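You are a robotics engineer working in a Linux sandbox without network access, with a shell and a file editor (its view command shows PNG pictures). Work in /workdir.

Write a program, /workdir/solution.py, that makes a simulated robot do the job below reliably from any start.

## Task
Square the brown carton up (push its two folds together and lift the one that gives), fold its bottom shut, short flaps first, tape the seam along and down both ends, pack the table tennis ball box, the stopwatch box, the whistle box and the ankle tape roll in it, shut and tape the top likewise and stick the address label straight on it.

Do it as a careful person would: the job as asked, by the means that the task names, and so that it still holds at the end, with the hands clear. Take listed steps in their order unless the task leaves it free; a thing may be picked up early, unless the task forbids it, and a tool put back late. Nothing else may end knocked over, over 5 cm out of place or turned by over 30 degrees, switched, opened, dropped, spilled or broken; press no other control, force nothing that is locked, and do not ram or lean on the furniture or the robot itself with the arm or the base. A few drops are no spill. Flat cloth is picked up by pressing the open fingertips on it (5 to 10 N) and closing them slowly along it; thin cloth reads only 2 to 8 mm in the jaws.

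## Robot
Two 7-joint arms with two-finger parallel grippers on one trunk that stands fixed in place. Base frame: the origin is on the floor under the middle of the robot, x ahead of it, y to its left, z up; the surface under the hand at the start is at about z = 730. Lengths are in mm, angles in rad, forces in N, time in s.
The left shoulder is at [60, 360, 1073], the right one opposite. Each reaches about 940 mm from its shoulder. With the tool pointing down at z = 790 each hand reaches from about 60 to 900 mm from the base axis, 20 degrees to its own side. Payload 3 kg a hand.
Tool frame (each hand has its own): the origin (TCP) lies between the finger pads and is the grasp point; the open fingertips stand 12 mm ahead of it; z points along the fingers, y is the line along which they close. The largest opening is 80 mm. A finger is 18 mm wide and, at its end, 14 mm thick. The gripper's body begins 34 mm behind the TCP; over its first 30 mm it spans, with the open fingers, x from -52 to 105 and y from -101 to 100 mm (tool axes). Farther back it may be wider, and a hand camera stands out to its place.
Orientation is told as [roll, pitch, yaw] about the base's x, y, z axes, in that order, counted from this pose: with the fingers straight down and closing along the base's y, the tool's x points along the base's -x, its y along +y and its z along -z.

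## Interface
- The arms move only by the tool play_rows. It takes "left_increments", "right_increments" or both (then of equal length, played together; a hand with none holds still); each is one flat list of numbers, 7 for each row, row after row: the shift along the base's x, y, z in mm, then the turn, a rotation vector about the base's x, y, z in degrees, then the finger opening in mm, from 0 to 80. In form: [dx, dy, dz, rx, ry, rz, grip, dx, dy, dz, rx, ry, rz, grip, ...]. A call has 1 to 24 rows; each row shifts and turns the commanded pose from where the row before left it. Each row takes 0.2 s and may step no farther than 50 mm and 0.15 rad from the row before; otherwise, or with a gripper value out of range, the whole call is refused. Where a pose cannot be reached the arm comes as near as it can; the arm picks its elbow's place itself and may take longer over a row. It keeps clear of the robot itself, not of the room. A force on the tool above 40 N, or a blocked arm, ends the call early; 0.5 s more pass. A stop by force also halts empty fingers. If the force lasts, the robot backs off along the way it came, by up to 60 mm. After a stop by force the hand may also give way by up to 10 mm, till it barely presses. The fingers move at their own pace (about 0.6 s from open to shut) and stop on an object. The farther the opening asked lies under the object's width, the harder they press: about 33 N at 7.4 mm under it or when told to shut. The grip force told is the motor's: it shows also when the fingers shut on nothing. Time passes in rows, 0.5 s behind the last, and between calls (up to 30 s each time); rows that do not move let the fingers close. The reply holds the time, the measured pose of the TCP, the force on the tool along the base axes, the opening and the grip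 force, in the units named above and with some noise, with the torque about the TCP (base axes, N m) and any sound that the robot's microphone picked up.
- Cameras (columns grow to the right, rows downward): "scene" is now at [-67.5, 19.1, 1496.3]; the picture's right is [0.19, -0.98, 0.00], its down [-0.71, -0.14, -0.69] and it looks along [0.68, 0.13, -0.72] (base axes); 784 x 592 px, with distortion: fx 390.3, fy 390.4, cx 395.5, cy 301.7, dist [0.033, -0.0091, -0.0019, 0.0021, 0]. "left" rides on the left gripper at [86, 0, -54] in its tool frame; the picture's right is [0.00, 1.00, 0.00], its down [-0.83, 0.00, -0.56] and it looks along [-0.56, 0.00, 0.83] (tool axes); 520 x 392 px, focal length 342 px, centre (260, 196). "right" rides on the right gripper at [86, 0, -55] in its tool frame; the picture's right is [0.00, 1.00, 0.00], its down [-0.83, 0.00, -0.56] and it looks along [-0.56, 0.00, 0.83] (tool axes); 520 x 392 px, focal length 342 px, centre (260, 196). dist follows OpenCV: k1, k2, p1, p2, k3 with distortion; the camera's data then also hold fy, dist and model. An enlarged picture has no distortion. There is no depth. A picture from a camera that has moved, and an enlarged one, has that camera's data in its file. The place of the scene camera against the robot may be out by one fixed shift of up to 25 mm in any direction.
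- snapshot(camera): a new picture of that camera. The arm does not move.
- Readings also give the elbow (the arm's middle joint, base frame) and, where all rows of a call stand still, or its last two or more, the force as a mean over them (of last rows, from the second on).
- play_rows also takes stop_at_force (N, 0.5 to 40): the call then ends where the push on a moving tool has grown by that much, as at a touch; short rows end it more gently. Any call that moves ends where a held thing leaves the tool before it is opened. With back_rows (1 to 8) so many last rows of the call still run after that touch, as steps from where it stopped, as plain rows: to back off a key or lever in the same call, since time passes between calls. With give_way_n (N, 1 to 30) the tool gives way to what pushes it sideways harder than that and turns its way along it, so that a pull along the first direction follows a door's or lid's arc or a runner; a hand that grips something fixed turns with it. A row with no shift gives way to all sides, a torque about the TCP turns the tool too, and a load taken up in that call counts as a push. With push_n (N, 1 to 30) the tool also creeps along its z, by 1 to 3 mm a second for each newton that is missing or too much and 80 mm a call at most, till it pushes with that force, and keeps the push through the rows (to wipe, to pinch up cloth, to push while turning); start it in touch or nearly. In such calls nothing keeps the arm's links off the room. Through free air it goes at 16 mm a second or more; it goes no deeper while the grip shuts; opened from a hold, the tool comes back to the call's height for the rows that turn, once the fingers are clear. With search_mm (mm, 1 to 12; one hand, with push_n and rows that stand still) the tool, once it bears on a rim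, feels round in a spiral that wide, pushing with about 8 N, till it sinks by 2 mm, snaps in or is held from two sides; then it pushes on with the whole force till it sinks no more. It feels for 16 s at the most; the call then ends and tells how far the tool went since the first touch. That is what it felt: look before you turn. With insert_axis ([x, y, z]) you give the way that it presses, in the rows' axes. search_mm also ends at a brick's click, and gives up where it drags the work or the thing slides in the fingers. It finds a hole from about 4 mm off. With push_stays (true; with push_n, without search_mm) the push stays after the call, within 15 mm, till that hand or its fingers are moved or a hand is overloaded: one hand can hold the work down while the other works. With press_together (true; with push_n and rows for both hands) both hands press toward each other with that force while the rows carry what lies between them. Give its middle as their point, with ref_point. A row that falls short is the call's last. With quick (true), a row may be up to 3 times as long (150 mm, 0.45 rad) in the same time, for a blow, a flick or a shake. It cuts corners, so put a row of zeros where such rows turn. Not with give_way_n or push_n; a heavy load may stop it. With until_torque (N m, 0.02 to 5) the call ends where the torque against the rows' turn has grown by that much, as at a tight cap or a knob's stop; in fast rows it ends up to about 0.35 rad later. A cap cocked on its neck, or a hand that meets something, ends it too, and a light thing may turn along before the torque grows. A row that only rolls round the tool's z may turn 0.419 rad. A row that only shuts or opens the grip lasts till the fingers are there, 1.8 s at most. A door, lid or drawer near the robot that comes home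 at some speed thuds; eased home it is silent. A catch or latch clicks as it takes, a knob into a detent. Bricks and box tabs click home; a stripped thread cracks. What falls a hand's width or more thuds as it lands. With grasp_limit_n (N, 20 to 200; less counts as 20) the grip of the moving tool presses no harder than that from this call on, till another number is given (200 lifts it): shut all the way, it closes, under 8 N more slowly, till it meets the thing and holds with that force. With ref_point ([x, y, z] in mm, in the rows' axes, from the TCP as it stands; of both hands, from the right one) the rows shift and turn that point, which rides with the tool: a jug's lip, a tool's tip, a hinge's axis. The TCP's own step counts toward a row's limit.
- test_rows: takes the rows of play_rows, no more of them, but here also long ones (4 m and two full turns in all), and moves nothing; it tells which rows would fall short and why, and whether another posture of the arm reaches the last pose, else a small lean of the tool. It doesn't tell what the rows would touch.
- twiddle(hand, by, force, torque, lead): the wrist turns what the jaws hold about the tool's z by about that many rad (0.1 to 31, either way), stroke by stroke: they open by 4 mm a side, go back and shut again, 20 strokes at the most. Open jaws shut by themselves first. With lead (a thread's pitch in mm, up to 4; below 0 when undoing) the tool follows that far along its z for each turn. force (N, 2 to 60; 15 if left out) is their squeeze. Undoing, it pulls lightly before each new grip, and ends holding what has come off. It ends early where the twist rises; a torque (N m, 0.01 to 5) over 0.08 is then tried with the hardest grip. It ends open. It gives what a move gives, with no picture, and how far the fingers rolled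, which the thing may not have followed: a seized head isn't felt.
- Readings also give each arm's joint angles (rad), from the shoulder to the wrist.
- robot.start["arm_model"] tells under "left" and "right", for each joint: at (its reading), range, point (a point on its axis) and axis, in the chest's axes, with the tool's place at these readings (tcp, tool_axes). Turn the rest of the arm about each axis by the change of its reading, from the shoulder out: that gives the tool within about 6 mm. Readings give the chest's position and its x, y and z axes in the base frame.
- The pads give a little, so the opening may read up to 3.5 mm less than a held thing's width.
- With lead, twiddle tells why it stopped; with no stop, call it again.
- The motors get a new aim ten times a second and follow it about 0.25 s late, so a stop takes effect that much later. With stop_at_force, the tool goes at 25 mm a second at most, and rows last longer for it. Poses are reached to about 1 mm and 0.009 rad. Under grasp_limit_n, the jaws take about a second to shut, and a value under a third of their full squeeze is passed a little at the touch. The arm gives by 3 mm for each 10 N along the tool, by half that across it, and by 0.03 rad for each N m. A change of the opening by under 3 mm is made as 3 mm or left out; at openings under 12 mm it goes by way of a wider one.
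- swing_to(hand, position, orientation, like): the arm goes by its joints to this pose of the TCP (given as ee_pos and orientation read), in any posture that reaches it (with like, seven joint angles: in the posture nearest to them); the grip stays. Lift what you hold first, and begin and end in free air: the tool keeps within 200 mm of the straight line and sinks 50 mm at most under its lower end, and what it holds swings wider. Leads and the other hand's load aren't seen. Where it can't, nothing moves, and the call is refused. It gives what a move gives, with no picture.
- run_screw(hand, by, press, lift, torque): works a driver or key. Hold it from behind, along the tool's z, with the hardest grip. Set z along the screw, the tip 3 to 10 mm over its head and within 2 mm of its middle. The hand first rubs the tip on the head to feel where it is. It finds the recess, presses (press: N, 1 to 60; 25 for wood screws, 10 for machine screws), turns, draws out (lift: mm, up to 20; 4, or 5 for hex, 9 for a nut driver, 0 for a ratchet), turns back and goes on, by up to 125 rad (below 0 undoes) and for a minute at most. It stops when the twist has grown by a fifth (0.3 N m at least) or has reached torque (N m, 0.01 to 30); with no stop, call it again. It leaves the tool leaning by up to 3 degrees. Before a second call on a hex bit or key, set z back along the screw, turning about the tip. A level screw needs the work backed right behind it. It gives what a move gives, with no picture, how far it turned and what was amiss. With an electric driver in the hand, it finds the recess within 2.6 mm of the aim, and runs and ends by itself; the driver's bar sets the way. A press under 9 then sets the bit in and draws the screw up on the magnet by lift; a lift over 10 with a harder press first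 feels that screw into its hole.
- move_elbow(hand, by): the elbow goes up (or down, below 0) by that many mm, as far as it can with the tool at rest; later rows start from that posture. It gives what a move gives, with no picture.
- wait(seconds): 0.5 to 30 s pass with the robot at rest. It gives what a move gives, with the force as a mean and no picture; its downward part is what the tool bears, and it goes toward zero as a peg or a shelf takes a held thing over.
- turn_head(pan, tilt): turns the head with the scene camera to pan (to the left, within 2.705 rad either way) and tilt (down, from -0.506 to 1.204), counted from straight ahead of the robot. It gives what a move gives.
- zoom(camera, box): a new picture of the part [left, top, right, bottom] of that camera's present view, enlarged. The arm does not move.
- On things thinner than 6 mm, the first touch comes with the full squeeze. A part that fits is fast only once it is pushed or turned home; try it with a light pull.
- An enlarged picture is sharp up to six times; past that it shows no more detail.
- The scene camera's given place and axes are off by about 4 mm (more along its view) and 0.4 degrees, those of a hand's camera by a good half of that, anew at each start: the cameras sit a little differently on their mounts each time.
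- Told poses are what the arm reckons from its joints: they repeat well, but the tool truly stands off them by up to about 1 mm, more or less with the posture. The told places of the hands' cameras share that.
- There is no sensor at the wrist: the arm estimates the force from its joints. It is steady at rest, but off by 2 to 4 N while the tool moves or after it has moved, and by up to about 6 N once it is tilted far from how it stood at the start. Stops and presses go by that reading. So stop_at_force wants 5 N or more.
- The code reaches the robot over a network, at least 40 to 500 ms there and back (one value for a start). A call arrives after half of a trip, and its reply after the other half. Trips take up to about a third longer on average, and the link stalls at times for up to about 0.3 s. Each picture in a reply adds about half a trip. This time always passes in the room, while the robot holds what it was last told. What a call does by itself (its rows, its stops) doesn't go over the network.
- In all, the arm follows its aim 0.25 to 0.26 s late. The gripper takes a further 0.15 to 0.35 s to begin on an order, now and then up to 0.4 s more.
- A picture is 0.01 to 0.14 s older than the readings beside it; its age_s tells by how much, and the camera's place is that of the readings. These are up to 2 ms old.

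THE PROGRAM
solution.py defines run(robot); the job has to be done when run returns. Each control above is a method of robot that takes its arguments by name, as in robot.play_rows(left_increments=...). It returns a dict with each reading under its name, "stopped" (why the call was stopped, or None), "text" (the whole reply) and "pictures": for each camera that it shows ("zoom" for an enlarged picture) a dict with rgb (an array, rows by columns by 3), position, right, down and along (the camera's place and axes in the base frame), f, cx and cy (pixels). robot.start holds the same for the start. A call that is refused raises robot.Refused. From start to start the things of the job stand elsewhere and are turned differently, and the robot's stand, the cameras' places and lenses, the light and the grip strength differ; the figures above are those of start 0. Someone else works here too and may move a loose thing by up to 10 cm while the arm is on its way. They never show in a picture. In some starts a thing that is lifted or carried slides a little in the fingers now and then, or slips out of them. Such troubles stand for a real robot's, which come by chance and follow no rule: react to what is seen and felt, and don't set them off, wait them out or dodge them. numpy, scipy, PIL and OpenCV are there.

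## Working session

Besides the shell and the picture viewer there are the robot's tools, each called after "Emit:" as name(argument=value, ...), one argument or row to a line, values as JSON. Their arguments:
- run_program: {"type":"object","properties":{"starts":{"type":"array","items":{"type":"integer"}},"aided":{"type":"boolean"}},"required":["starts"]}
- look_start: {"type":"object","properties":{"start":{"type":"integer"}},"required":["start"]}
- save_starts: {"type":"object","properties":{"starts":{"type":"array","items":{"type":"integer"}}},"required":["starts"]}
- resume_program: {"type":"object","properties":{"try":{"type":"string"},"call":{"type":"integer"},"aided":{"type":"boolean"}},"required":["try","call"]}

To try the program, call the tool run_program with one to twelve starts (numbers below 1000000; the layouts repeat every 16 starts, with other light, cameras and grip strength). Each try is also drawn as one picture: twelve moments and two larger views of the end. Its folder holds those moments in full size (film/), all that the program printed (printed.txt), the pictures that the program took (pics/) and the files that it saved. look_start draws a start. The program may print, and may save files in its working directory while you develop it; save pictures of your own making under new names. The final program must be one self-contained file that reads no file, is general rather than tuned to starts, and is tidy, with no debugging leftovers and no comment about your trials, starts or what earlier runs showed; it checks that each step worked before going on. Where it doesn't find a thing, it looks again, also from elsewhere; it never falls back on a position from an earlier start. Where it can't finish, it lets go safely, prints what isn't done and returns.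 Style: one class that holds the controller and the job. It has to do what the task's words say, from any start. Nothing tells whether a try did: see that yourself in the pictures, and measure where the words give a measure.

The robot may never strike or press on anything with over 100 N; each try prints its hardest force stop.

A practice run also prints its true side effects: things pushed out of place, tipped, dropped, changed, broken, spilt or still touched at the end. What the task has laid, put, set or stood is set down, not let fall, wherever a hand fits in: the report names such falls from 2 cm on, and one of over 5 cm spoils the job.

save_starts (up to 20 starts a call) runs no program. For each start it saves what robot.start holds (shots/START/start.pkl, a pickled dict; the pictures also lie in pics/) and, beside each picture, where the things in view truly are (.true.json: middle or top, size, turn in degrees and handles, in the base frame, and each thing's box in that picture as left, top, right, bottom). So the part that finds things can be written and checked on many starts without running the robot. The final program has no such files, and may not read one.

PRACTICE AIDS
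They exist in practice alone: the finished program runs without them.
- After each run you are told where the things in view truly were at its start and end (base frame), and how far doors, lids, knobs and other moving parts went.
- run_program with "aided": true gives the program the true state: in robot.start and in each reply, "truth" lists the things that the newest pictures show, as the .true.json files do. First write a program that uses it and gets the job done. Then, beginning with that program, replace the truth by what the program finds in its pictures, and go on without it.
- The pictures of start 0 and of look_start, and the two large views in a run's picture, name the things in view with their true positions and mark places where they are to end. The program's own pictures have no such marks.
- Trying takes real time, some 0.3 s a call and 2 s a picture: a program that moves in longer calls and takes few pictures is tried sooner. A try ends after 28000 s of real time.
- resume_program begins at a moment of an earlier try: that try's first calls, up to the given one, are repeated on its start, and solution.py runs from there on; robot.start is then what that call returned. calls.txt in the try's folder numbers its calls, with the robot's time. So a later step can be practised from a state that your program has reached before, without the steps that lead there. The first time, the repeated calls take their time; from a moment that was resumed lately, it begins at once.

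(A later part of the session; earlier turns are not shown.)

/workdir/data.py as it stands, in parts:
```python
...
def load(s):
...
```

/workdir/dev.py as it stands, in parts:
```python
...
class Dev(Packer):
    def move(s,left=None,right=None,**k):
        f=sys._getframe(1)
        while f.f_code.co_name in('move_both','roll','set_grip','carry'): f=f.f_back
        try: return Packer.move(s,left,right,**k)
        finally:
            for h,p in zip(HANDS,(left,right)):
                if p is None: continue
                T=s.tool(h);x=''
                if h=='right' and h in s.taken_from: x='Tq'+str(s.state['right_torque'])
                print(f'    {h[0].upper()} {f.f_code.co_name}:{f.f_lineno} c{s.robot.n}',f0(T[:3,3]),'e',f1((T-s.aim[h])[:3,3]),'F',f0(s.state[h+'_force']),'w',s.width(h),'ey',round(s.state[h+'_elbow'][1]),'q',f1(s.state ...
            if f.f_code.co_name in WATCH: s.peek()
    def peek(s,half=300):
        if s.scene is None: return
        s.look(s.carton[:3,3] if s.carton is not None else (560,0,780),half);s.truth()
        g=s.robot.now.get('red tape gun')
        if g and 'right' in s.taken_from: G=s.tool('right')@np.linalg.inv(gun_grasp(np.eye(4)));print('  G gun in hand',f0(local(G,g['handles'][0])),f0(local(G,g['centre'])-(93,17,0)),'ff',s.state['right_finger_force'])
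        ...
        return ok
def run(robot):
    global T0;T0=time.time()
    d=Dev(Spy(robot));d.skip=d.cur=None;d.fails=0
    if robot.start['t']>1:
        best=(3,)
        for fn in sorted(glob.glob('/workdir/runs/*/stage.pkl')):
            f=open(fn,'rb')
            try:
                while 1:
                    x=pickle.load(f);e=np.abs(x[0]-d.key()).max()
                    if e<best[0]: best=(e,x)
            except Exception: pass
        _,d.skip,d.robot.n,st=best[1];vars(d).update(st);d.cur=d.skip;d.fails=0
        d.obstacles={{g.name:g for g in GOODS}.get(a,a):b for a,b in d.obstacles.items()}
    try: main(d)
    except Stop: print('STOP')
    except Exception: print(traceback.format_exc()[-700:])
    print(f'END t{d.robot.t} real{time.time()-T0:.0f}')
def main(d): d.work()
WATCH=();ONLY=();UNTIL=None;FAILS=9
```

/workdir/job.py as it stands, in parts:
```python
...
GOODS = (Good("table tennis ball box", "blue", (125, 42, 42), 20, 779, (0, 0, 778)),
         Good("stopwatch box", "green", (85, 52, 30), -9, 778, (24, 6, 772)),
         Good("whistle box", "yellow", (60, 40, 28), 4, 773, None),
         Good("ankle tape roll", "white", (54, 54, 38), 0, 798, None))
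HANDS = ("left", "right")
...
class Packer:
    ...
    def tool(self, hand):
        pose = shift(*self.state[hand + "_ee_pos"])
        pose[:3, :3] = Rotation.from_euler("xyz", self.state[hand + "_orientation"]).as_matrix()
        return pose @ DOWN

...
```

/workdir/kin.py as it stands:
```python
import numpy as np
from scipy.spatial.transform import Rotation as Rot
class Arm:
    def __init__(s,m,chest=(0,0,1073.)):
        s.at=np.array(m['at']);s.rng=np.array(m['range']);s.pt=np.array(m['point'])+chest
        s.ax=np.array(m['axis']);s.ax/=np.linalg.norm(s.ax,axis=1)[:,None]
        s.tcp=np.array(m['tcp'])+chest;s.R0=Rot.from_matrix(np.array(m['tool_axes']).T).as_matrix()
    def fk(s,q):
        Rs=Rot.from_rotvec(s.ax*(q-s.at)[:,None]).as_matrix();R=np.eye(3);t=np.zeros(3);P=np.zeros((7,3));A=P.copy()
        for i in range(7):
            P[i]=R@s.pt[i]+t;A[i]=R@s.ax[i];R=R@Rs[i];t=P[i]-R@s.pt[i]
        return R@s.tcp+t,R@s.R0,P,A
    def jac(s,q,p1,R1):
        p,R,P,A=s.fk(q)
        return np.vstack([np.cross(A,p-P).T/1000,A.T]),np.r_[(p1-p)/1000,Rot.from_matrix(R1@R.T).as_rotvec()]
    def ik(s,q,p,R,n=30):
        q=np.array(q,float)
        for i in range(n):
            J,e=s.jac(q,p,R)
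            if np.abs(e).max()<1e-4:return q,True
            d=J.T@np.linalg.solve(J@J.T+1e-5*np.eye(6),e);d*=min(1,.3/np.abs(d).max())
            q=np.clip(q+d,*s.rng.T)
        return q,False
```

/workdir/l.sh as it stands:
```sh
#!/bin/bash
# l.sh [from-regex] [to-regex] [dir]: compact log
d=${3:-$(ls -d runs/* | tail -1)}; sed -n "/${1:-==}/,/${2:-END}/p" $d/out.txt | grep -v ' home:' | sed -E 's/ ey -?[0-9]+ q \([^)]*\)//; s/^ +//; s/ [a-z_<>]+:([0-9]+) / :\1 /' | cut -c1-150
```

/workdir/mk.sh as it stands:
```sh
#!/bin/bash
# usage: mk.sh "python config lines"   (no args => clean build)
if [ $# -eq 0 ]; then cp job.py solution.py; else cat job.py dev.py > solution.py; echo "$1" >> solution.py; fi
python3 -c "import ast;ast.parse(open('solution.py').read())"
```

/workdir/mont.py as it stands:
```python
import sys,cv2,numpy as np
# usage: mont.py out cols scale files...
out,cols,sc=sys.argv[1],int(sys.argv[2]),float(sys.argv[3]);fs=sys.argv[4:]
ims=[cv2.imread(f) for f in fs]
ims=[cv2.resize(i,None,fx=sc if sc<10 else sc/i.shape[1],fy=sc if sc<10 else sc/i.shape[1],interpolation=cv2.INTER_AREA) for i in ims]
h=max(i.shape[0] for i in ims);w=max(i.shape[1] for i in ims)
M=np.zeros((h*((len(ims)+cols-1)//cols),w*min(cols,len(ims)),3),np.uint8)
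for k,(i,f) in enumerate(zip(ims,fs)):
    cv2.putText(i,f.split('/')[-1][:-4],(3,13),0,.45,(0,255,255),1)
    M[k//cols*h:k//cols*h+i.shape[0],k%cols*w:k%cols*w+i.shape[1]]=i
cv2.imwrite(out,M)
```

```bash
cd /workdir && ./l.sh 'square the' 'END' runs/050_start22 | tail -32; echo; ./l.sh 'square the' 'END' runs/050_start28 | tail -28
```

```text
L :729 c38 (576,100,900) e (0.2,-0.1,-0.3) F (0,-1,-0) w 0.0 
R :729 c38 (540,-113,900) e (0.3,-0.3,-0.5) F (-1,2,-1) w 0.0 
P flat carton (560,-6,-90) s0.46 err (0.4,0.9,0.3)
PLAN (570,-4,0) front 406.0 room ['(100,96)', '(47,40)', '(19,19)', '(43,24)']
L :763 c45 (539,199,760) e (0.5,-0.8,0.9) F (1,0,1) w 26.0 
R :763 c45 (541,-212,764) e (0.4,0.7,-0.3) F (-2,1,0) w 26.0 
L :763 c46 (539,192,743) e (0.4,10.8,-1.3) F (-0,25,0) w 26.0 
R :763 c46 (542,-205,770) e (1.4,-10.5,-0.4) F (-1,-24,3) w 26.0 
L :763 c47 (538,168,756) e (-0.4,4.8,-0.3) F (-1,12,-1) w 26.0 
R :763 c47 (544,-183,859) e (3.1,-4.4,2.7) F (-3,-8,8) w 26.0 
L :763 c48 (540,160,774) e (0.7,4.1,0.8) F (0,12,0) w 26.0 
R :763 c48 (544,-174,871) e (2.9,-4.2,1.8) F (-3,-6,9) w 26.0 
L :763 c49 (540,150,793) e (0.5,4.9,0.7) F (-0,11,0) w 26.0 
R :763 c49 (543,-162,881) e (2.3,-3.2,2.8) F (-4,-4,9) w 26.0 
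L :763 c51 (540,140,810) e (1.2,5.2,1.9) F (-0,11,2) w 26.0 
R :763 c51 (543,-150,888) e (2.2,-2.8,2.1) F (-3,-3,8) w 26.0 
L :763 c52 (540,118,845) e (0.9,6.0,2.0) F (-1,10,5) w 25.9 
R :763 c52 (543,-127,892) e (2.1,-1.8,2.4) F (-5,-3,12) w 26.0 
L :763 c54 (541,89,890) e (1.4,6.6,0.0) F (-1,12,-0) w 26.0 
R :763 c54 (542,-101,889) e (2.0,-6.0,-1.4) F (-3,-12,0) w 26.0 
L :763 c55 (564,92,885) e (2.5,9.4,3.9) F (-2,19,14) w 25.1 
R :763 c55 (569,-101,879) e (4.0,-10.2,-1.9) F (-3,-20,1) w 26.0 
L :771 c57 (558,159,921) e (-0.6,0.1,0.4) F (-1,1,0) w 26.0 
R :771 c57 (568,-166,920) e (0.2,0.9,-1.1) F (-6,1,-1) w 26.0 
L :772 c59 (558,178,1052) e (-0.7,0.1,0.9) F (1,1,1) w 26.0 
R :772 c59 (569,-185,1050) e (0.7,0.8,-1.1) F (-5,1,-1) w 26.0 
T (584,14,889,91) t 80 lw=80
Could not square the carton up: it found no way there; nothing moved
L :528 c63 (450,330,1080) e (0.5,-0.2,-0.1) F (-0,-1,-2) w 26.0 
R :528 c64 (569,-185,1050) e (0.8,0.9,-1.1) F (-6,0,1) w 26.0 
STOP
END t90.8 real99

R :763 c45 (678,-261,770) e (0.4,-9.5,-0.6) F (1,-17,0) w 26.0 
L :763 c46 (679,112,756) e (0.7,5.5,-0.5) F (-0,9,-1) w 26.2 
R :763 c46 (679,-240,859) e (1.7,-4.3,2.9) F (-3,-9,6) w 26.0 
L :763 c47 (679,104,773) e (0.6,4.9,0.1) F (2,8,1) w 26.0 
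R :763 c47 (678,-230,872) e (0.6,-3.4,2.6) F (-3,-6,6) w 26.0 
L :763 c48 (679,94,793) e (0.8,6.0,0.1) F (1,9,1) w 26.0 
R :763 c48 (679,-218,882) e (1.1,-2.9,3.1) F (-3,-6,8) w 25.9 
L :763 c50 (680,84,810) e (1.7,6.1,1.6) F (-0,9,2) w 26.0 
R :763 c50 (678,-207,889) e (-0.0,-2.2,2.4) F (-1,-5,8) w 26.0 
L :763 c51 (680,63,845) e (1.9,7.4,2.0) F (0,10,5) w 26.0 
R :763 c51 (678,-184,893) e (0.4,-1.2,3.6) F (-2,-4,10) w 26.0 
L :763 c52 (680,32,890) e (1.7,6.1,0.1) F (2,11,-1) w 26.0 
R :763 c52 (678,-158,889) e (0.9,-5.9,-1.6) F (-2,-9,-1) w 26.0 
L :763 c53 (610,7,885) e (4.3,8.3,3.8) F (4,16,11) w 25.4 
R :763 c53 (610,-186,879) e (0.9,-10.8,-1.7) F (-3,-19,2) w 26.2 
L :771 c55 (603,74,922) e (-0.2,-0.5,0.6) F (2,-1,-2) w 26.0 
R :771 c55 (610,-250,920) e (-1.2,0.5,-0.8) F (-4,2,-1) w 26.0 
L :772 c57 (603,94,1052) e (0.3,0.1,0.5) F (1,-0,-1) w 26.0 
R :772 c57 (611,-270,1050) e (-1.4,-0.2,-1.0) F (-3,1,-1) w 26.0 
P carton c62 s0.19 (661,-224,90) err (-169.0,-50.4,-0.3) shear -1.0/90.0 [0, 0, 0, 0] WIDE
T (611,-55,884,90) t 72 lw=72
X square_up:775
T (611,-55,884,90) t 72 lw=72
Could not square the carton up: the carton is not to be seen standing as it should
L :528 c64 (450,330,1080) e (-0.1,0.1,0.0) F (0,0,-0) w 26.0 
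R :528 c65 (450,-330,1080) e (0.1,-0.4,-0.2) F (-1,1,-2) w 26.0 
STOP
END t118.0 real123
```

View /workdir/runs/050_start22/film.png

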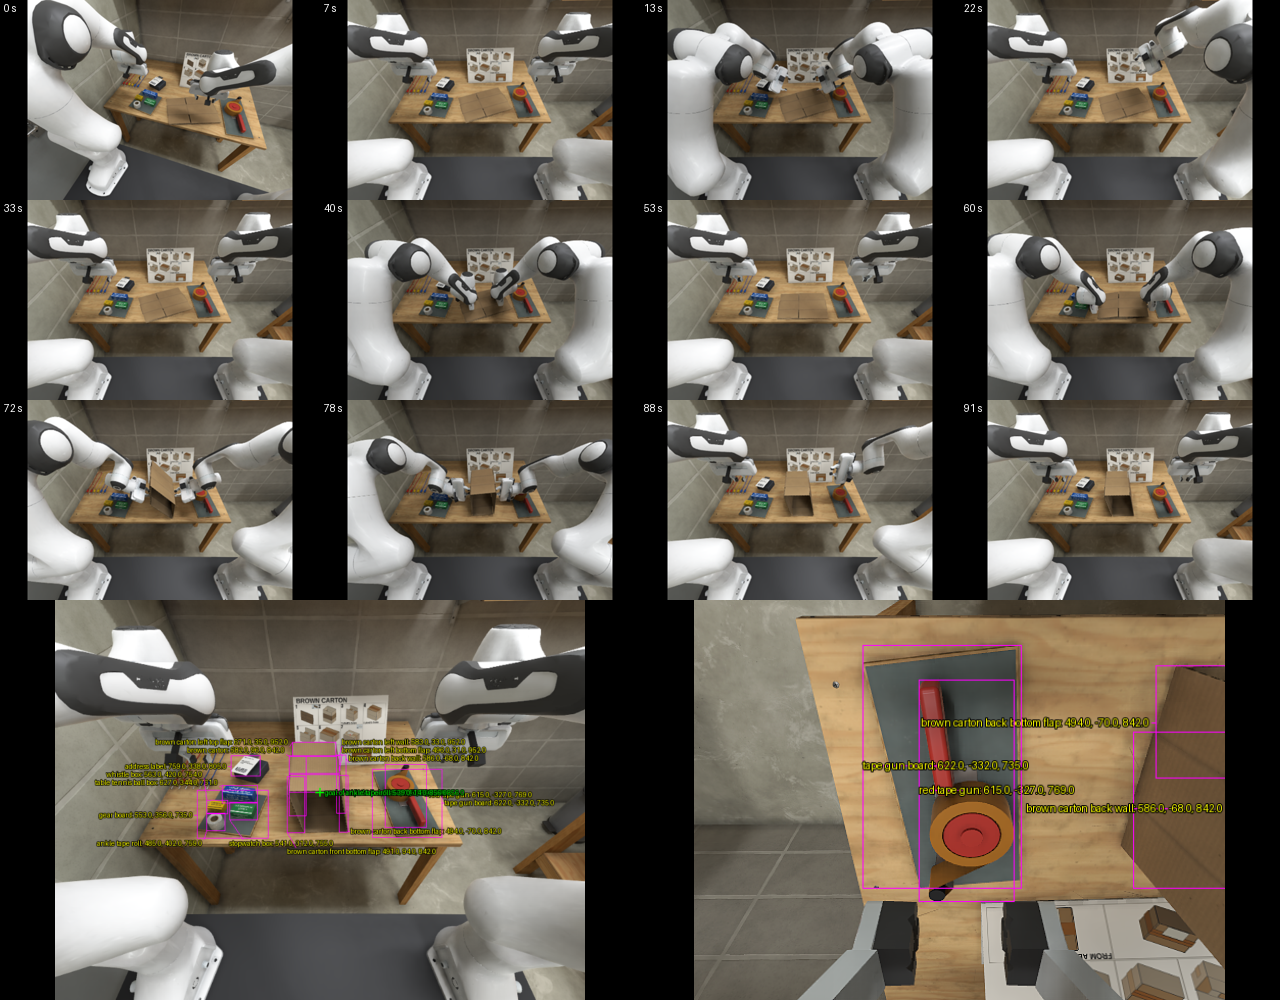

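```bash
cd /workdir && for s in 20 22 28 31; do echo $s; grep -E 'square_up:(763|771)' runs/050_start$s/out.txt | tail -8 | sed -E 's/ square_up//' | cut -c1-150; done; grep -n "class Arm" -A40 kin.py | head -60
```

```text
20
    L:763 c52 (416,112,845) e (1.7,5.7,2.2) F (-1,13,6) w 25.8 ey 361 q (-0.4,0.3,0.7,2.6,1.6,0.7,-2.8) 
    R:763 c52 (414,-133,892) e (0.8,-1.7,1.9) F (-0,-5,8) w 25.8 ey -337 q (-0.2,0.0,0.5,2.7,1.6,0.9,-2.6) 
    L:763 c53 (416,82,891) e (1.3,6.2,0.4) F (0,16,-3) w 25.8 ey 349 q (-0.4,0.2,0.8,2.6,1.7,0.9,-2.7) 
    R:763 c53 (414,-108,889) e (0.6,-6.4,-1.1) F (-0,-19,-2) w 25.8 ey -340 q (-0.1,0.1,0.5,2.7,1.7,1.0,-2.7) 
    L:763 c54 (567,24,881) e (2.7,7.4,0.1) F (-2,16,2) w 25.8 ey 394 q (-0.3,0.8,0.6,2.0,1.3,1.2,-1.1) 
    R:763 c54 (570,-164,881) e (1.4,-7.2,-0.3) F (1,-16,-1) w 25.8 ey -407 q (-0.3,0.7,0.2,2.0,1.3,1.5,-1.1) 
    L:771 c56 (563,92,922) e (1.0,-0.5,1.4) F (0,-1,1) w 25.8 ey 372 q (-0.1,0.6,0.3,2.1,1.4,1.5,-1.0) 
    R:771 c56 (570,-232,920) e (-0.6,0.3,-1.3) F (3,-1,-3) w 25.8 ey -428 q (-0.3,0.6,0.2,2.0,1.2,1.7,-1.0) 
22
    L:763 c52 (540,118,845) e (0.9,6.0,2.0) F (-1,10,5) w 25.9 ey 377 q (-0.3,0.5,0.6,2.3,1.3,0.7,-2.5) 
    R:763 c52 (543,-127,892) e (2.1,-1.8,2.4) F (-5,-3,12) w 26.0 ey -408 q (-0.6,0.4,0.8,2.3,1.2,0.7,-2.4) 
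    L:763 c54 (541,89,890) e (1.4,6.6,0.0) F (-1,12,-0) w 26.0 ey 345 q (-0.1,0.4,0.4,2.3,1.5,0.9,-2.6) 
    R:763 c54 (542,-101,889) e (2.0,-6.0,-1.4) F (-3,-12,0) w 26.0 ey -421 q (-0.6,0.5,0.9,2.3,1.3,0.7,-2.5) 
    L:763 c55 (564,92,885) e (2.5,9.4,3.9) F (-2,19,14) w 25.1 ey 379 q (-0.2,0.7,0.3,2.0,1.4,1.5,-1.1) 
    R:763 c55 (569,-101,879) e (4.0,-10.2,-1.9) F (-3,-20,1) w 26.0 ey -452 q (-0.5,0.8,0.7,2.0,1.2,1.2,-1.0) 
    L:771 c57 (558,159,921) e (-0.6,0.1,0.4) F (-1,1,0) w 26.0 ey 401 q (-0.3,0.6,0.3,2.1,1.3,1.6,-1.1) 
    R:771 c57 (568,-166,920) e (0.2,0.9,-1.1) F (-6,1,-1) w 26.0 ey -470 q (-0.6,0.7,0.7,2.1,1.1,1.4,-1.0) 
28
    L:763 c51 (680,63,845) e (1.9,7.4,2.0) F (0,10,5) w 26.0 ey 346 q (-0.1,0.8,0.4,1.8,1.1,0.8,-2.2) 
    R:763 c51 (678,-184,893) e (0.4,-1.2,3.6) F (-2,-4,10) w 26.0 ey -455 q (-0.6,0.7,0.8,1.9,0.7,0.8,-2.1) 
    L:763 c52 (680,32,890) e (1.7,6.1,0.1) F (2,11,-1) w 26.0 ey 351 q (-0.1,0.7,0.5,1.7,1.2,0.8,-2.3) 
    R:763 c52 (678,-158,889) e (0.9,-5.9,-1.6) F (-2,-9,-1) w 26.0 ey -467 q (-0.6,0.8,0.8,1.9,0.8,0.8,-2.2) 
    L:763 c53 (610,7,885) e (4.3,8.3,3.8) F (4,16,11) w 25.4 ey 368 q (-0.2,0.9,0.5,1.8,1.4,1.3,-1.0) 
    R:763 c53 (610,-186,879) e (0.9,-10.8,-1.7) F (-3,-19,2) w 26.2 ey -494 q (-0.6,0.9,0.7,1.9,1.0,1.3,-0.9) 
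    L:771 c55 (603,74,922) e (-0.2,-0.5,0.6) F (2,-1,-2) w 26.0 ey 379 q (-0.2,0.7,0.4,1.9,1.4,1.4,-1.0) 
    R:771 c55 (610,-250,920) e (-1.2,0.5,-0.8) F (-4,2,-1) w 26.0 ey -510 q (-0.7,0.8,0.6,1.9,0.9,1.5,-0.9) 
31
    L:763 c85 (378,110,845) e (1.2,5.7,1.8) F (-2,16,6) w 26.0 ey 348 q (-0.3,0.2,0.7,2.7,1.7,0.8,-2.8) 
    R:763 c85 (380,-136,892) e (2.3,-1.5,2.7) F (-2,-2,10) w 26.0 ey -336 q (0.2,-0.0,0.2,2.8,1.6,0.9,-2.7) 
    L:763 c86 (378,79,890) e (0.7,5.8,-0.5) F (-2,17,-2) w 26.0 ey 333 q (-0.3,0.1,0.8,2.7,1.8,0.9,-2.8) 
    R:763 c86 (379,-110,888) e (1.9,-6.7,-2.2) F (-1,-16,-2) w 26.0 ey -331 q (0.2,0.0,0.2,2.8,1.7,1.0,-2.8) 
    L:763 c87 (564,66,881) e (2.0,6.7,-0.3) F (-3,15,0) w 26.0 ey 406 q (-0.3,0.8,0.5,2.0,1.3,1.3,-1.1) 
    R:763 c87 (569,-123,879) e (3.0,-8.0,-2.2) F (-3,-13,0) w 26.0 ey -353 q (0.0,0.7,0.0,2.0,1.4,1.6,-1.1) 
    L:771 c89 (560,135,921) e (0.3,0.1,0.1) F (-3,-0,-1) w 26.0 ey 375 q (-0.1,0.6,0.2,2.1,1.4,1.6,-1.1) 
    R:771 c89 (570,-191,920) e (1.3,-0.4,-1.1) F (-2,1,-2) w 26.0 ey -380 q (-0.1,0.6,-0.0,2.0,1.3,1.7,-1.1) 
3:class Arm:
4-    def __init__(s,m,chest=(0,0,1073.)):
5-        s.at=np.array(m['at']);s.rng=np.array(m['range']);s.pt=np.array(m['point'])+chest
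6-        s.ax=np.array(m['axis']);s.ax/=np.linalg.norm(s.ax,axis=1)[:,None]
7-        s.tcp=np.array(m['tcp'])+chest;s.R0=Rot.from_matrix(np.array(m['tool_axes']).T).as_matrix()
8-    def fk(s,q):
9-        Rs=Rot.from_rotvec(s.ax*(q-s.at)[:,None]).as_matrix();R=np.eye(3);t=np.zeros(3);P=np.zeros((7,3));A=P.copy()
10-        for i in range(7):
11-            P[i]=R@s.pt[i]+t;A[i]=R@s.ax[i];R=R@Rs[i];t=P[i]-R@s.pt[i]
12-        return R@s.tcp+t,R@s.R0,P,A
13-    def jac(s,q,p1,R1):
14-        p,R,P,A=s.fk(q)
15-        return np.vstack([np.cross(A,p-P).T/1000,A.T]),np.r_[(p1-p)/1000,Rot.from_matrix(R1@R.T).as_rotvec()]
16-    def ik(s,q,p,R,n=30):
17-        q=np.array(q,float)
18-        for i in range(n):
19-            J,e=s.jac(q,p,R)
20-            if np.abs(e).max()<1e-4:return q,True
21-            d=J.T@np.linalg.solve(J@J.T+1e-5*np.eye(6),e);d*=min(1,.3/np.abs(d).max())
22-            q=np.clip(q+d,*s.rng.T)
23-        return q,False
```

```bash
cd /workdir && sed -n 52,58p runs/050_start22/calls.txt | cut -c1-250; ls runs/050_start22 runs/050_start28/film; grep -n "def square" -A32 base.py | cut -c1-220 | head -60
```

```text
52 68.8 s play_rows
53 70.0 s move_elbow
54 71.8 s play_rows
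55 76.8 s play_rows
56 77.7 s move_elbow
57 81.0 s play_rows
58 81.9 s move_elbow
runs/050_start22:
calls.txt
film
film.png
out.txt
pics
printed.txt
solution.py
stage.pkl

runs/050_start28/film:
00_0s.png
01_7s.png
02_17s.png
03_26s.png
04_37s.png
05_51s.png
06_63s.png
07_77s.png
08_90s.png
09_95s.png
10_107s.png
11_118s.png
119:def square(b,X0=615,Y0=-20,X=620,Y=-20):
120-    G=26;OFF=-20
121-    def hands(A,C,pre,tl,tr,M=np.eye(3)):
122-        d=unit(C-A)
123-        RL=M@frame([0,-sin(tl),-cos(tl)],[0,1,-1]);RR=M@frame([0,sin(tr),-cos(tr)],[0,-1,-1])
124-        return (*at(A+d*pre,RL,[-9,0,11]),G),(*at(C-d*pre,RR,[-9,0,11]),G)
125-    def pose(al,be,pre,tl,tr,dz=0):
126-        A=V(0,220*cos(al),220*sin(al));C=V(0,-160*cos(be),160*sin(be));o=V(X0+OFF,Y0-(A[1]+C[1])/2,733.7+dz)
127-        return hands(A+o,C+o,pre,tl,tr)
128-    def go(ps,**k):
129-        b.go(left=[p[0] for p in ps],right=[p[1] for p in ps],**k);b.tr(('left wall',))
130-        if b.last['left_elbow'][1]>420:b.took(b.r.move_elbow(hand='left',by=100))
131-    go([pose(0,2,-6,6,6,150),pose(0,2,-6,6,6,15)],quiet=True)
132-    go([pose(0,2,-6,6,6),pose(0,2,8,6,6),pose(0,5,10,6,6),pose(0,10,11,6,6)],v=5)
133-    go([pose(*x) for x in ((0,20,9,6,12),(0,30,7,6,20),(0,40,6,6,25),(3,48,5,10,30),(8,56,4,20,35),(14,64,4,32,42))],v=10)
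134-    go([pose(al,be,3,t,t) for al,be,t in ((19,71,42),(24,76,50),(30,81,56),(38,85,60),(46.6,88.4,64))],v=12)
135-    def rolled(a,z,pre=4,t=75,th=135):
136-        M=rot('y',a);c=V(X0+OFF+(X-X0-OFF)*a/90,Y,730+z);h=V(0,110*sin(th),-80-110*cos(th))
137-        return hands(c+M@h,c-M@h,pre,t,t,M)
138-    go([rolled(a,12+163.5*cos(a)+150.5*sin(a),t=64+a/6) for a in range(0,46,9)],v=20);b.see()
139-    go([rolled(a,12+163.5*cos(a)+150.5*sin(a),t=64+a/6) for a in range(54,91,9)]+[rolled(90,151,t=79)],v=15);b.see()
140-    for th in (125,115,105,95,85):
141-        go([rolled(90,151,0,79,th)],v=10)
142-    go([rolled(90,151,-8,79,85)],v=10);b.see()
143-    b.go(left=(b.cmd['left'][0]+[0,15,150],),right=(b.cmd['right'][0]+[-10,-15,150],));b.see()
144-Z=V(0,0,1)
145-def flapframe(b,name,end='bottom'):
146-    opp={'left':'right','right':'left','front':'back','back':'front'}[name]
147-    t=b.T[f'brown carton {name} {end} flap'];o=b.T[f'brown carton {opp} {end} flap']
148-    P=V(*t['pivot']);a=V(*t['axis']);a[2]=0;a=unit(a);n=np.cross(Z,a)
149-    if n@(V(*o['pivot'])-P)<0:n=-n
150-    return P,n,np.cross(Z,n)
151-
```

```bash
cd /workdir && python3 - <<'E'
s=open('dev.py').read()
s=s.replace("""            if f.f_code.co_name in WATCH: s.peek()
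""","""            pickle.dump((s.robot.n,{k:getattr(s,k) for k in('aim','grip','carton','flaps','taken_from')}),open('aims.pkl','ab'))
            if f.f_code.co_name in WATCH: s.peek()
""")
s=s.replace("""    if robot.start['t']>1:
""","""    if AT:
        _,d.cur,_,st=[x for x in loadall(f'/workdir/runs/{AT[0]}/stage.pkl') if x[2]<=AT[1]][-1];vars(d).update(st);d.robot.n=AT[1];d.fails=0
        d.aim={h:d.tool(h) for h in HANDS}
        for n,v in loadall(f'/workdir/runs/{AT[0]}/aims.pkl'):
            if AT[1]-2<=n<=AT[1]: vars(d).update(v)
        d.obstacles={{g.name:g for g in GOODS}.get(a,a):b for a,b in d.obstacles.items()}
    elif robot.start['t']>1:
""")
s=s.replace("def run(robot):","""def loadall(fn):
    try:
        f=open(fn,'rb')
        while 1: yield pickle.load(f)
    except Exception: pass
def run(robot):""")
s=s.replace("WATCH=();","AT=None;WATCH=();")
open('dev.py','w').write(s)
E
./mk.sh "AT=('050_start22',54)
def main(d):
    flat=placed(560,-6,730,-90);R=partial(d.diamond_hold,flat,shift(570,-4,730))
    for h,(p,g) in zip(HANDS,d.fold_hold(flat,46.6,88.4,3,64,64)): d.aim[h]=p;d.grip[h]=g
    d.carton=shift(550,0,880);d.peek(200);d.wrist_view('left');d.wrist_view('right')
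    for rs in ((0,),(9,18),(27,36),(45,54),(63,72)):
        d.move_both([R(r) for r in rs],speed=17);d.peek(200)
"
```

```text
(no output)
```

Emit:
resume_program(
  try="050_start22",
  call=54,
  aided=true,
)

```text
start 22: the program ran to its end; ended at 79 s after 13 calls; force stops 0; side effects: parcel is still touched; parcel back is still touched; picture: runs/051_start22/film.png
truly, at the start (base frame, mm): brown carton middle [555.0, 57.0, 732.0], turned -71.0 degrees; table tennis ball box middle [627.0, 344.0, 761.0], turned -99.0 degrees; brown carton inside top [512.0, 43.0, 813.0], turned -71.0 degrees; stopwatch box middle [541.0, 312.0, 755.0], turned -99.0 degrees; whistle box middle [563.0, 420.0, 754.0], turned -99.0 degrees; ankle tape roll middle [485.0, 402.0, 759.0], turned -99.0 degrees; address label middle [759.0, 338.0, 805.0], turned -110.0 degrees; brown carton back bottom flap middle [521.0, -124.0, 741.0], turned to 0.0 degrees (shut 90.0, open 0.0); brown carton front bottom flap middle [468.0, 27.0, 732.0], turned to 0.0 degrees (shut 90.0, open 0.0); gear board middle [553.0, 356.0, 735.0], turned -99.0 degrees; brown carton back wall middle [607.0, -94.0, 741.0], turned to 178.0 degrees (shut 90.0, open 0.0); brown carton left bottom flap middle [462.0, 57.0, 738.0], turned to 0.0 degrees (shut 90.0, open 0.0); brown carton left wall middle [545.0, 86.0, 738.0], turned to 2.0 degrees (shut 90.0, open 0.0); brown carton back top flap middle [694.0, -64.0, 741.0], turned to 0.0 degrees (shut 90.0, open 0.0); blue plug middle [713.0, 504.0, 737.0], turned 90.0 degrees; blue plug middle [713.0, 536.0, 737.0], turned 90.0 degrees
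truly, at the end (base frame, mm): brown carton middle [558.0, 71.0, 843.0], turned 97.0 degrees; table tennis ball box middle [627.0, 344.0, 761.0], turned -99.0 degrees; brown carton inside top [520.0, -14.0, 842.0], turned 97.0 degrees; stopwatch box middle [541.0, 312.0, 755.0], turned -99.0 degrees; whistle box middle [563.0, 420.0, 754.0], turned -99.0 degrees; ankle tape roll middle [485.0, 402.0, 759.0], turned -99.0 degrees; address label middle [759.0, 338.0, 805.0], turned -110.0 degrees; brown carton back wall middle [569.0, -80.0, 905.0], turned to 66.3 degrees (shut 90.0, open 0.0); brown carton back bottom flap middle [478.0, -86.0, 905.0], turned to 0.0 degrees (shut 90.0, open 0.0); brown carton left wall middle [564.0, -5.0, 986.0], turned to 113.7 degrees (shut 90.0, open 0.0); brown carton back top flap middle [660.0, -73.0, 905.0], turned to 0.0 degrees (shut 90.0, open 0.0); brown carton left bottom flap middle [477.0, -11.0, 986.0], turned to 0.0 degrees (shut 90.0, open 0.0); brown carton front bottom flap middle [467.0, 64.0, 843.0], turned to 0.0 degrees (shut 90.0, open 0.0); brown carton front top flap middle [649.0, 76.0, 843.0], turned to 1.3 degrees (shut 90.0, open 0.0); brown carton left top flap middle [651.0, 1.0, 986.0], turned to 0.0 degrees (shut 90.0, open 0.0); brown carton right wall middle [564.0, -4.0, 762.0], turned to 113.7 degrees (shut 90.0, open 0.0)
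truly, parts that move: brown carton back bottom flap turns from 90 (shut) to 0 (open) degrees: 0 at the start, 0 to 0 on the way, 0 at the end; brown carton front bottom flap turns from 90 (shut) to 0 (open) degrees: 0 at the start, 0 to 0 on the way, 0 at the end; brown carton back wall turns from 90 (shut) to 0 (open) degrees: 178 at the start, 45 to 178 on the way, 66.3 at the end; brown carton left bottom flap turns from 90 (shut) to 0 (open) degrees: 0 at the start, 0 to 0 on the way, 0 at the end; brown carton left wall turns from 90 (shut) to 0 (open) degrees: 2 at the start, 2 to 135 on the way, 113.7 at the end; brown carton back top flap turns from 90 (shut) to 0 (open) degrees: 0 at the start, 0 to 0 on the way, 0 at the end; brown carton front top flap turns from 90 (shut) to 0 (open) degrees: 0 at the start, 0 to 1.3 on the way, 1.3 at the end; brown carton left top flap turns from 90 (shut) to 0 (open) degrees: 0 at the start, 0 to 0 on the way, 0 at the end
```

```bash
cd /workdir && cat runs/051_start22/out.txt | sed -E 's/ ey.*//' | cut -c1-120; ls runs/051_start22/pics/*.png; python3 mont.py v/m.png 4 400 $(ls runs/051_start22/pics/*.png | tail -8)
```

```text
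  T (560,-5,859,90) t 47 lw=135
    L main:1270 c58 (540,88,899) e (0.5,6.4,-0.7) F (-1,14,-1) w 26.0
    R main:1270 c58 (543,-101,903) e (3.3,-6.9,-1.4) F (-3,-11,1) w 25.9
  T (560,-5,870,90) t 45 lw=135
    L main:1270 c60 (543,82,939) e (-1.3,-0.5,0.7) F (-1,1,1) w 26.0
    R main:1270 c60 (546,-94,941) e (1.0,-0.1,-1.4) F (-3,2,-2) w 26.0
  T (558,-16,891,75) t 63 lw=130
    L main:1270 c62 (547,82,958) e (-0.7,-0.4,0.2) F (0,2,2) w 26.0
    R main:1270 c62 (552,-93,960) e (1.0,-0.5,-1.1) F (-4,-0,0) w 26.0
  T (564,-14,889,100) t 82 lw=120
    L main:1270 c64 (552,84,957) e (-0.2,1.1,1.3) F (-1,5,3) w 25.8
    R main:1270 c64 (557,-95,958) e (1.9,-2.9,-0.7) F (-4,-7,3) w 25.6
  T (562,-13,889,86) t 83 lw=117
    L main:1270 c66 (557,86,937) e (0.6,3.5,3.0) F (-1,11,9) w 24.6
    R main:1270 c66 (562,-96,935) e (1.8,-4.6,-0.1) F (-4,-10,3) w 26.7
  T (564,-5,890,98) t 91 lw=114
END t79.0 real16
runs/051_start22/pics/067_zoom.png
runs/051_start22/pics/068_left.png
runs/051_start22/pics/069_right.png
runs/051_start22/pics/071_zoom.png
runs/051_start22/pics/074_zoom.png
runs/051_start22/pics/076_zoom.png
runs/051_start22/pics/078_zoom.png
runs/051_start22/pics/080_zoom.png
```

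View /workdir/v/m.png

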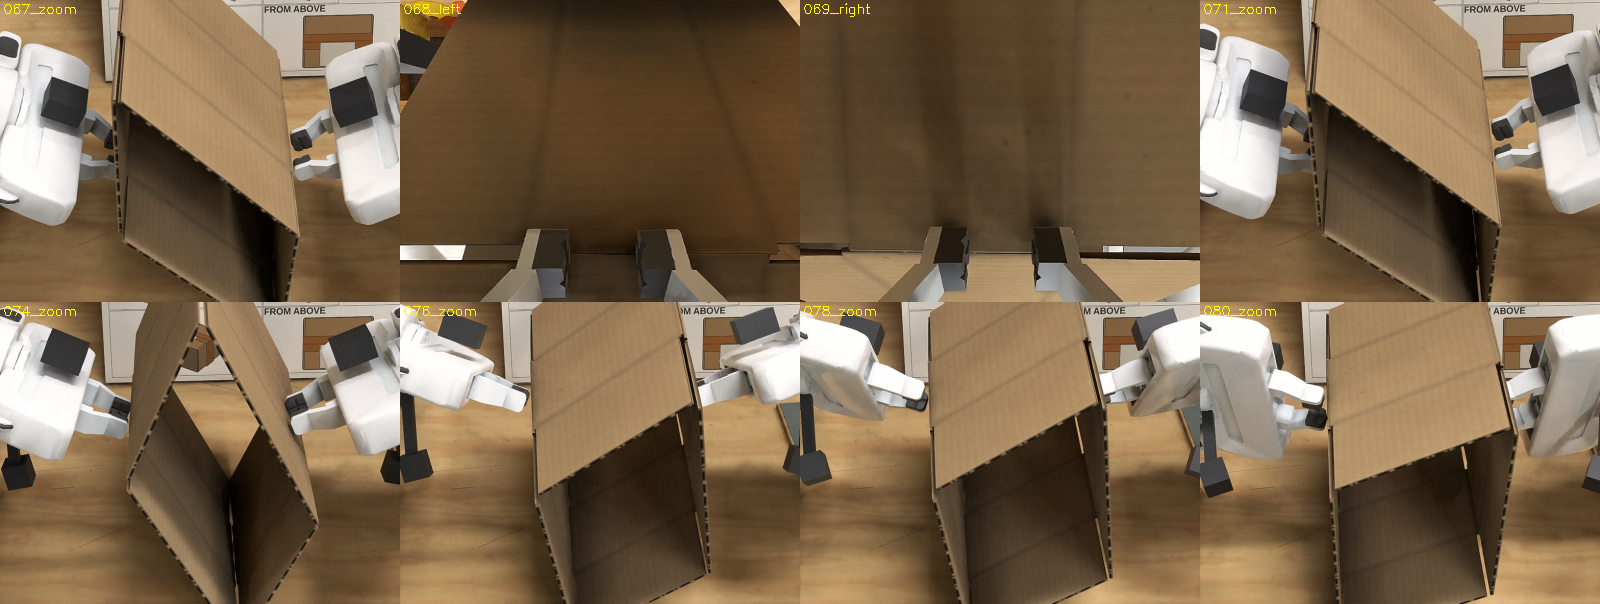

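```bash
cd /workdir && ./l.sh 'tape the bottom' 'END' runs/050_start20 | grep -v '^G' | sed -n 8,48p; ls runs/050_start20/pics/*zoom.png | tail -16; python3 mont.py v/m.png 3 520 $(ls runs/050_start20/pics/*zoom.png | tail -11 | sed -n '1p;4p;5p;6p;7p;10p')
```

```text
L :896 c114 (489,-64,993) e (0.3,0.1,-0.9) F (-0,0,1) w 80.2 
L :897 c115 (490,-66,928) e (0.8,-1.4,7.4) F (0,2,20) w 33.4 
R :913 c116 (688,43,1131) e (-0.5,0.4,0.5) F (-2,-2,-9) w 22.0 Tq[0.63, -0.04, 0.07]
T (556,-28,908,28) t 90
R :914 c118 (693,46,1048) e (-0.3,0.4,1.0) F (-1,-1,-5) w 22.0 Tq[0.33, -0.29, 0.18]
T (556,-28,908,28) t 90
! c120 heard: rip, rip
R :915 c120 (595,-5,1110) e (-0.7,1.6,4.6) F (0,0,3) w 22.0 Tq[0.66, -0.27, 0.18]
T (556,-28,908,28) t 90
L :917 c122 (458,136,1020) e (-0.7,0.2,-0.5) F (-0,-0,1) w 30.8 
T (556,-27,908,28) t 90
! c124 heard: rip, rip, rip, rip
! c125 heard: rip, rip
R :918 c125 (358,-131,1055) e (0.4,1.0,-0.7) F (1,-1,-6) w 22.0 Tq[0.65, -0.2, 0.39]
T (555,-27,908,28) t 90
L :921 c127 (592,40,962) e (0.1,0.9,-0.9) F (-2,1,1) w 39.9 
T (556,-27,908,28) t 90
L :922 c129 (592,39,928) e (0.5,-0.1,8.2) F (-2,2,18) w 40.3 
T (556,-28,908,28) t 90
R :923 c131 (338,-141,996) e (-1.1,0.7,-0.4) F (-2,-3,-5) w 22.4 Tq[0.09, 0.19, 0.34]
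T (556,-28,908,28) t 90
! c133 heard: snap
R :924 c133 (374,-122,1026) e (-1.3,1.0,-0.2) F (-3,-3,-6) w 22.8 Tq[0.25, 0.44, 0.15]
T (556,-28,908,28) t 90
R :925 c135 (401,-108,1140) e (0.2,1.0,-0.1) F (-1,-2,-7) w 22.0 Tq[0.56, -0.14, 0.14]
T (556,-28,908,28) t 90
L :926 c137 (592,140,1038) e (0.1,0.8,-2.2) F (-1,-2,-2) w 39.9 
T (554,-22,908,28) t 90
R :928 c141 (560,-250,1139) e (0.3,0.3,-0.9) F (-2,-1,-7) w 22.0 Tq[0.41, -0.23, 0.12]
T (554,-22,908,28) t 90
R :514 c143 (433,-356,989) e (-0.4,1.1,0.0) F (0,1,-4) w 22.0 
~ c144 red tape gun moved (-2,0,23) t 1
R :516 c144 (433,-357,794) e (-0.2,-0.1,-0.2) F (-1,-2,-5) w 22.0 
~ c145 red tape gun moved (0,-1,-22) t 0
R :517 c145 (433,-358,770) e (-0.0,-0.8,1.3) F (-1,-2,-0) w 22.0 
R :518 c146 (433,-357,768) e (0.1,0.1,-0.5) F (1,-2,2) w 46.0 
R :519 c147 (433,-357,888) e (0.3,-0.2,-0.8) F (0,1,-1) w 46.0 
P carton c150 s0.49 (556,-22,28) err (1.1,-0.8,-0.0) shear 0.0/-0.1 [90, 90, 90, 90] 
T (554,-22,908,28) t 90
taped 1.0
taped 0.0
runs/050_start20/pics/131_zoom.png
runs/050_start20/pics/139_zoom.png
runs/050_start20/pics/144_zoom.png
runs/050_start20/pics/147_zoom.png
runs/050_start20/pics/149_zoom.png
runs/050_start20/pics/151_zoom.png
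runs/050_start20/pics/155_zoom.png
runs/050_start20/pics/157_zoom.png
runs/050_start20/pics/159_zoom.png
runs/050_start20/pics/161_zoom.png
runs/050_start20/pics/164_zoom.png
runs/050_start20/pics/166_zoom.png
runs/050_start20/pics/168_zoom.png
runs/050_start20/pics/172_zoom.png
runs/050_start20/pics/181_zoom.png
runs/050_start20/pics/182_zoom.png
```

View /workdir/v/m.png

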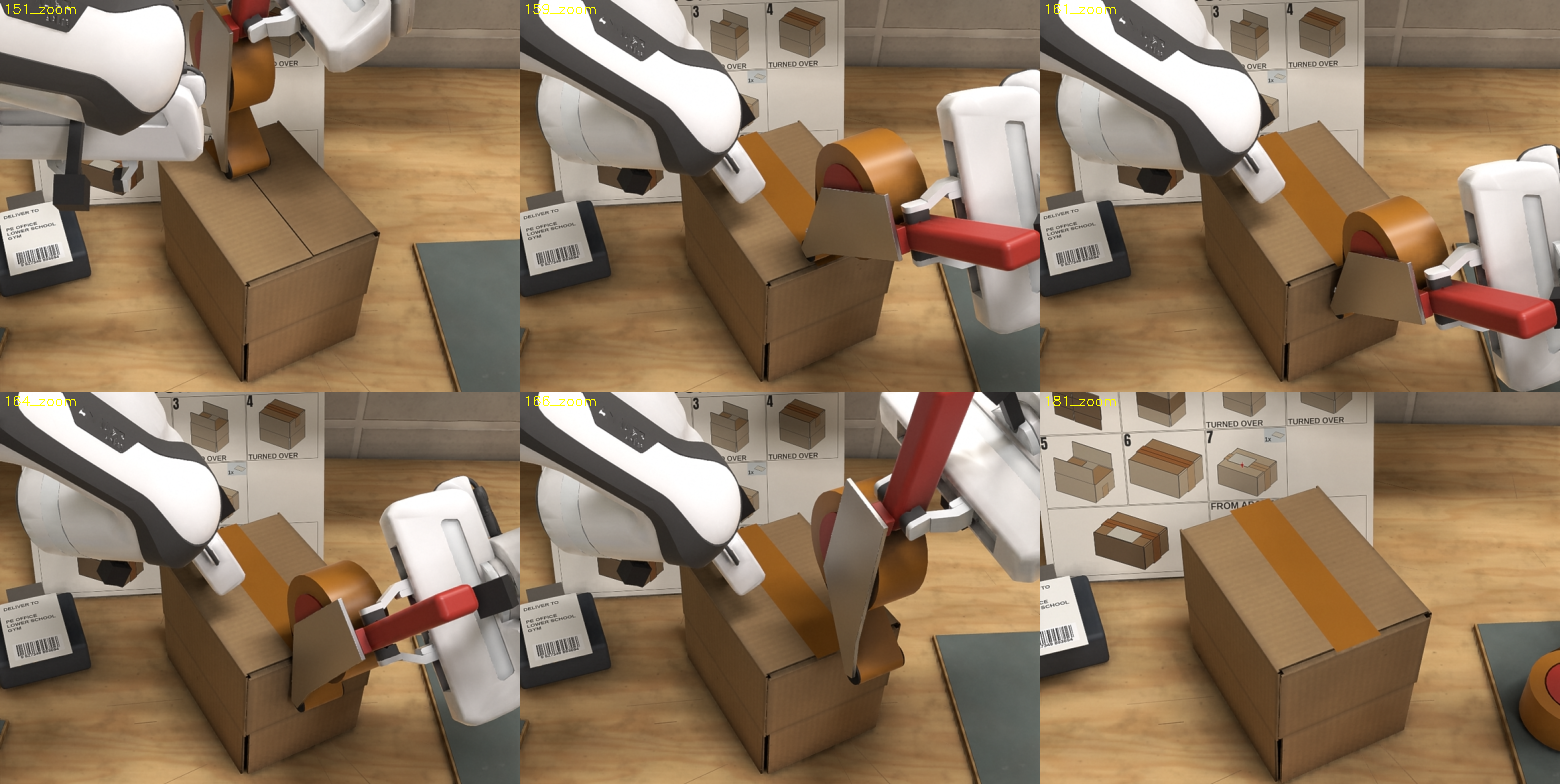

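```bash
cd /workdir && ./l.sh 'tape the bottom' 'turn the' runs/050_start31 | grep -E '^(R|!|P)' | sed -n 6,20p; ./mk.sh "AT=('050_start20',150)
def main(d):
    d.carton=placed(555,-22,908,28)
    for x,z,p in ((90,50,0),(100,40,-15)):
        d.move(left=[d.carton@shift(x-30,60,130)@upright(80),d.carton@shift(x,0,z)@turn('y',p)@upright(0)]);d.wrist_view('left')
"
```

```text
R :913 c149 (679,49,1130) e (-1.8,1.1,0.1) F (-3,2,-6) w 22.1 Tq[-0.2, 0.09, -0.32]
R :914 c151 (685,51,1048) e (-1.0,0.4,0.9) F (-0,2,-6) w 22.1 Tq[-0.05, 0.18, 0.0]
! c153 heard: rip, rip, rip
R :915 c153 (589,-4,1108) e (-1.1,0.7,2.6) F (2,2,2) w 22.1 Tq[0.04, 0.01, 0.0]
! c157 heard: rip, rip, rip, rip
! c158 heard: rip
R :918 c158 (355,-140,1056) e (-1.6,-0.2,-0.5) F (-3,1,-1) w 22.1 Tq[-0.27, -0.3, -0.41]
! c164 heard: rip
R :923 c164 (336,-152,996) e (-3.2,-1.4,-0.6) F (-5,2,-5) w 22.1 Tq[-0.57, 0.57, -0.25]
! c166 heard: rip, snap
R :924 c166 (371,-131,1026) e (-3.8,-1.2,-0.2) F (-8,-4,-5) w 22.4 Tq[-0.6, 0.62, -0.62]
R :925 c168 (396,-116,1140) e (-3.3,-0.5,-0.6) F (-4,1,-6) w 22.1 Tq[-0.09, -0.05, -0.56]
R :928 c174 (557,-249,1140) e (-2.7,0.6,-0.7) F (-4,1,-5) w 22.1 Tq[-0.13, -0.12, -0.58]
R :514 c176 (430,-331,989) e (-2.3,-0.1,-0.3) F (0,0,-3) w 22.1 
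R :516 c177 (432,-331,794) e (-0.1,-0.1,0.0) F (-0,-2,-4) w 22.1 
```

Emit:
resume_program(
  try="050_start20",
  call=150,
  aided=true,
)

```text
start 20: the program ran to its end; ended at 279 s after 4 calls; force stops 0; side effects: none; picture: runs/052_start20/film.png
truly, at the start (base frame, mm): table tennis ball box middle [324.0, 408.0, 761.0], turned 85.0 degrees; brown carton inside top [365.0, 136.0, 813.0], turned -94.0 degrees; stopwatch box middle [408.0, 445.0, 755.0], turned 85.0 degrees; whistle box middle [393.0, 336.0, 754.0], turned 85.0 degrees; ankle tape roll middle [469.0, 359.0, 759.0], turned 85.0 degrees; address label middle [589.0, 260.0, 805.0], turned -70.0 degrees; gear board middle [399.0, 401.0, 735.0], turned 85.0 degrees; yellow plug middle [563.0, 514.0, 737.0], turned 90.0 degrees; blue plug middle [563.0, 486.0, 737.0], turned 90.0 degrees; yellow plug middle [563.0, 546.0, 737.0], turned 90.0 degrees; red plug middle [563.0, 574.0, 737.0], turned 90.0 degrees; blue plug middle [563.0, 454.0, 737.0], turned 90.0 degrees; red plug middle [563.0, 606.0, 737.0], turned 90.0 degrees; brown carton left top flap middle [499.0, 158.0, 738.0], turned to 0.0 degrees (shut 90.0, open 0.0); brown carton front top flap middle [501.0, 127.0, 732.0], turned to 0.0 degrees (shut 90.0, open 0.0); brown carton back top flap middle [491.0, -32.0, 741.0], turned to 0.0 degrees (shut 90.0, open 0.0)
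truly, at the end (base frame, mm): brown carton middle [531.0, 61.0, 861.0], turned -148.0 degrees; table tennis ball box middle [324.0, 408.0, 761.0], turned 85.0 degrees; brown carton inside top [575.0, -8.0, 906.0], turned -148.0 degrees; stopwatch box middle [408.0, 445.0, 755.0], turned 85.0 degrees; whistle box middle [393.0, 336.0, 754.0], turned 85.0 degrees; ankle tape roll middle [469.0, 359.0, 759.0], turned 85.0 degrees; address label middle [589.0, 260.0, 805.0], turned -70.0 degrees; brown carton left bottom flap middle [637.0, 29.0, 908.0], turned to 90.0 degrees (shut 90.0, open 0.0); brown carton back bottom flap middle [599.0, -42.0, 912.0], turned to 90.2 degrees (shut 90.0, open 0.0); brown carton left wall middle [671.0, 51.0, 861.0], turned to 91.0 degrees (shut 90.0, open 0.0); brown carton front bottom flap middle [553.0, 27.0, 912.0], turned to 90.3 degrees (shut 90.0, open 0.0); brown carton back wall middle [620.0, -76.0, 861.0], turned to 89.0 degrees (shut 90.0, open 0.0); brown carton right bottom flap middle [515.0, -44.0, 908.0], turned to 90.0 degrees (shut 90.0, open 0.0); brown carton left top flap middle [671.0, 51.0, 774.0], turned to -0.0 degrees (shut 90.0, open 0.0); brown carton right wall middle [481.0, -67.0, 861.0], turned to 91.0 degrees (shut 90.0, open 0.0); brown carton back top flap middle [620.0, -76.0, 770.0], turned to 0.2 degrees (shut 90.0, open 0.0)
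truly, parts that move: brown carton left top flap turns from 90 (shut) to 0 (open) degrees: 0 at the start, 0 to 0 on the way, -0 at the end; brown carton front top flap turns from 90 (shut) to 0 (open) degrees: 0 at the start, -0.4 to 2 on the way, 2 at the end; brown carton back top flap turns from 90 (shut) to 0 (open) degrees: 0 at the start, 0 to 4.2 on the way, 0.2 at the end; brown carton left wall turns from 90 (shut) to 0 (open) degrees: 2 at the start, 2 to 135 on the way, 91 at the end; brown carton back wall turns from 90 (shut) to 0 (open) degrees: 178 at the start, 45 to 178 on the way, 89 at the end; brown carton left bottom flap turns from 90 (shut) to 0 (open) degrees: 0 at the start, 0 to 121.6 on the way, 90 at the end; brown carton front bottom flap turns from 90 (shut) to 0 (open) degrees: 0 at the start, -0.6 to 90.3 on the way, 90.3 at the end; brown carton back bottom flap turns from 90 (shut) to 0 (open) degrees: 0 at the start, -2.9 to 90.2 on the way, 90.2 at the end
```

```bash
cd /workdir && cat runs/052_start20/out.txt | cut -c1-170; python3 mont.py v/m.png 3 520 $(ls runs/052_start20/pics/*left.png | tail -2) $(ls runs/050_start31/pics/*zoom.png | awk -F/ '$4>"205"' | head -12 | tail -9| head -1)
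```

```text
    L main:1268 c151 (635,20,958) e (0.6,-0.2,-0.4) F (-1,1,2) w 80.2 ey 294 q (0.1,0.5,0.5,1.7,-0.3,1.0,-1.9) 
    L main:1268 c153 (644,25,948) e (0.6,0.2,-0.2) F (-2,1,0) w 80.2 ey 284 q (0.2,0.5,0.4,1.8,-0.6,0.8,-1.7) 
END t278.6 real8
```

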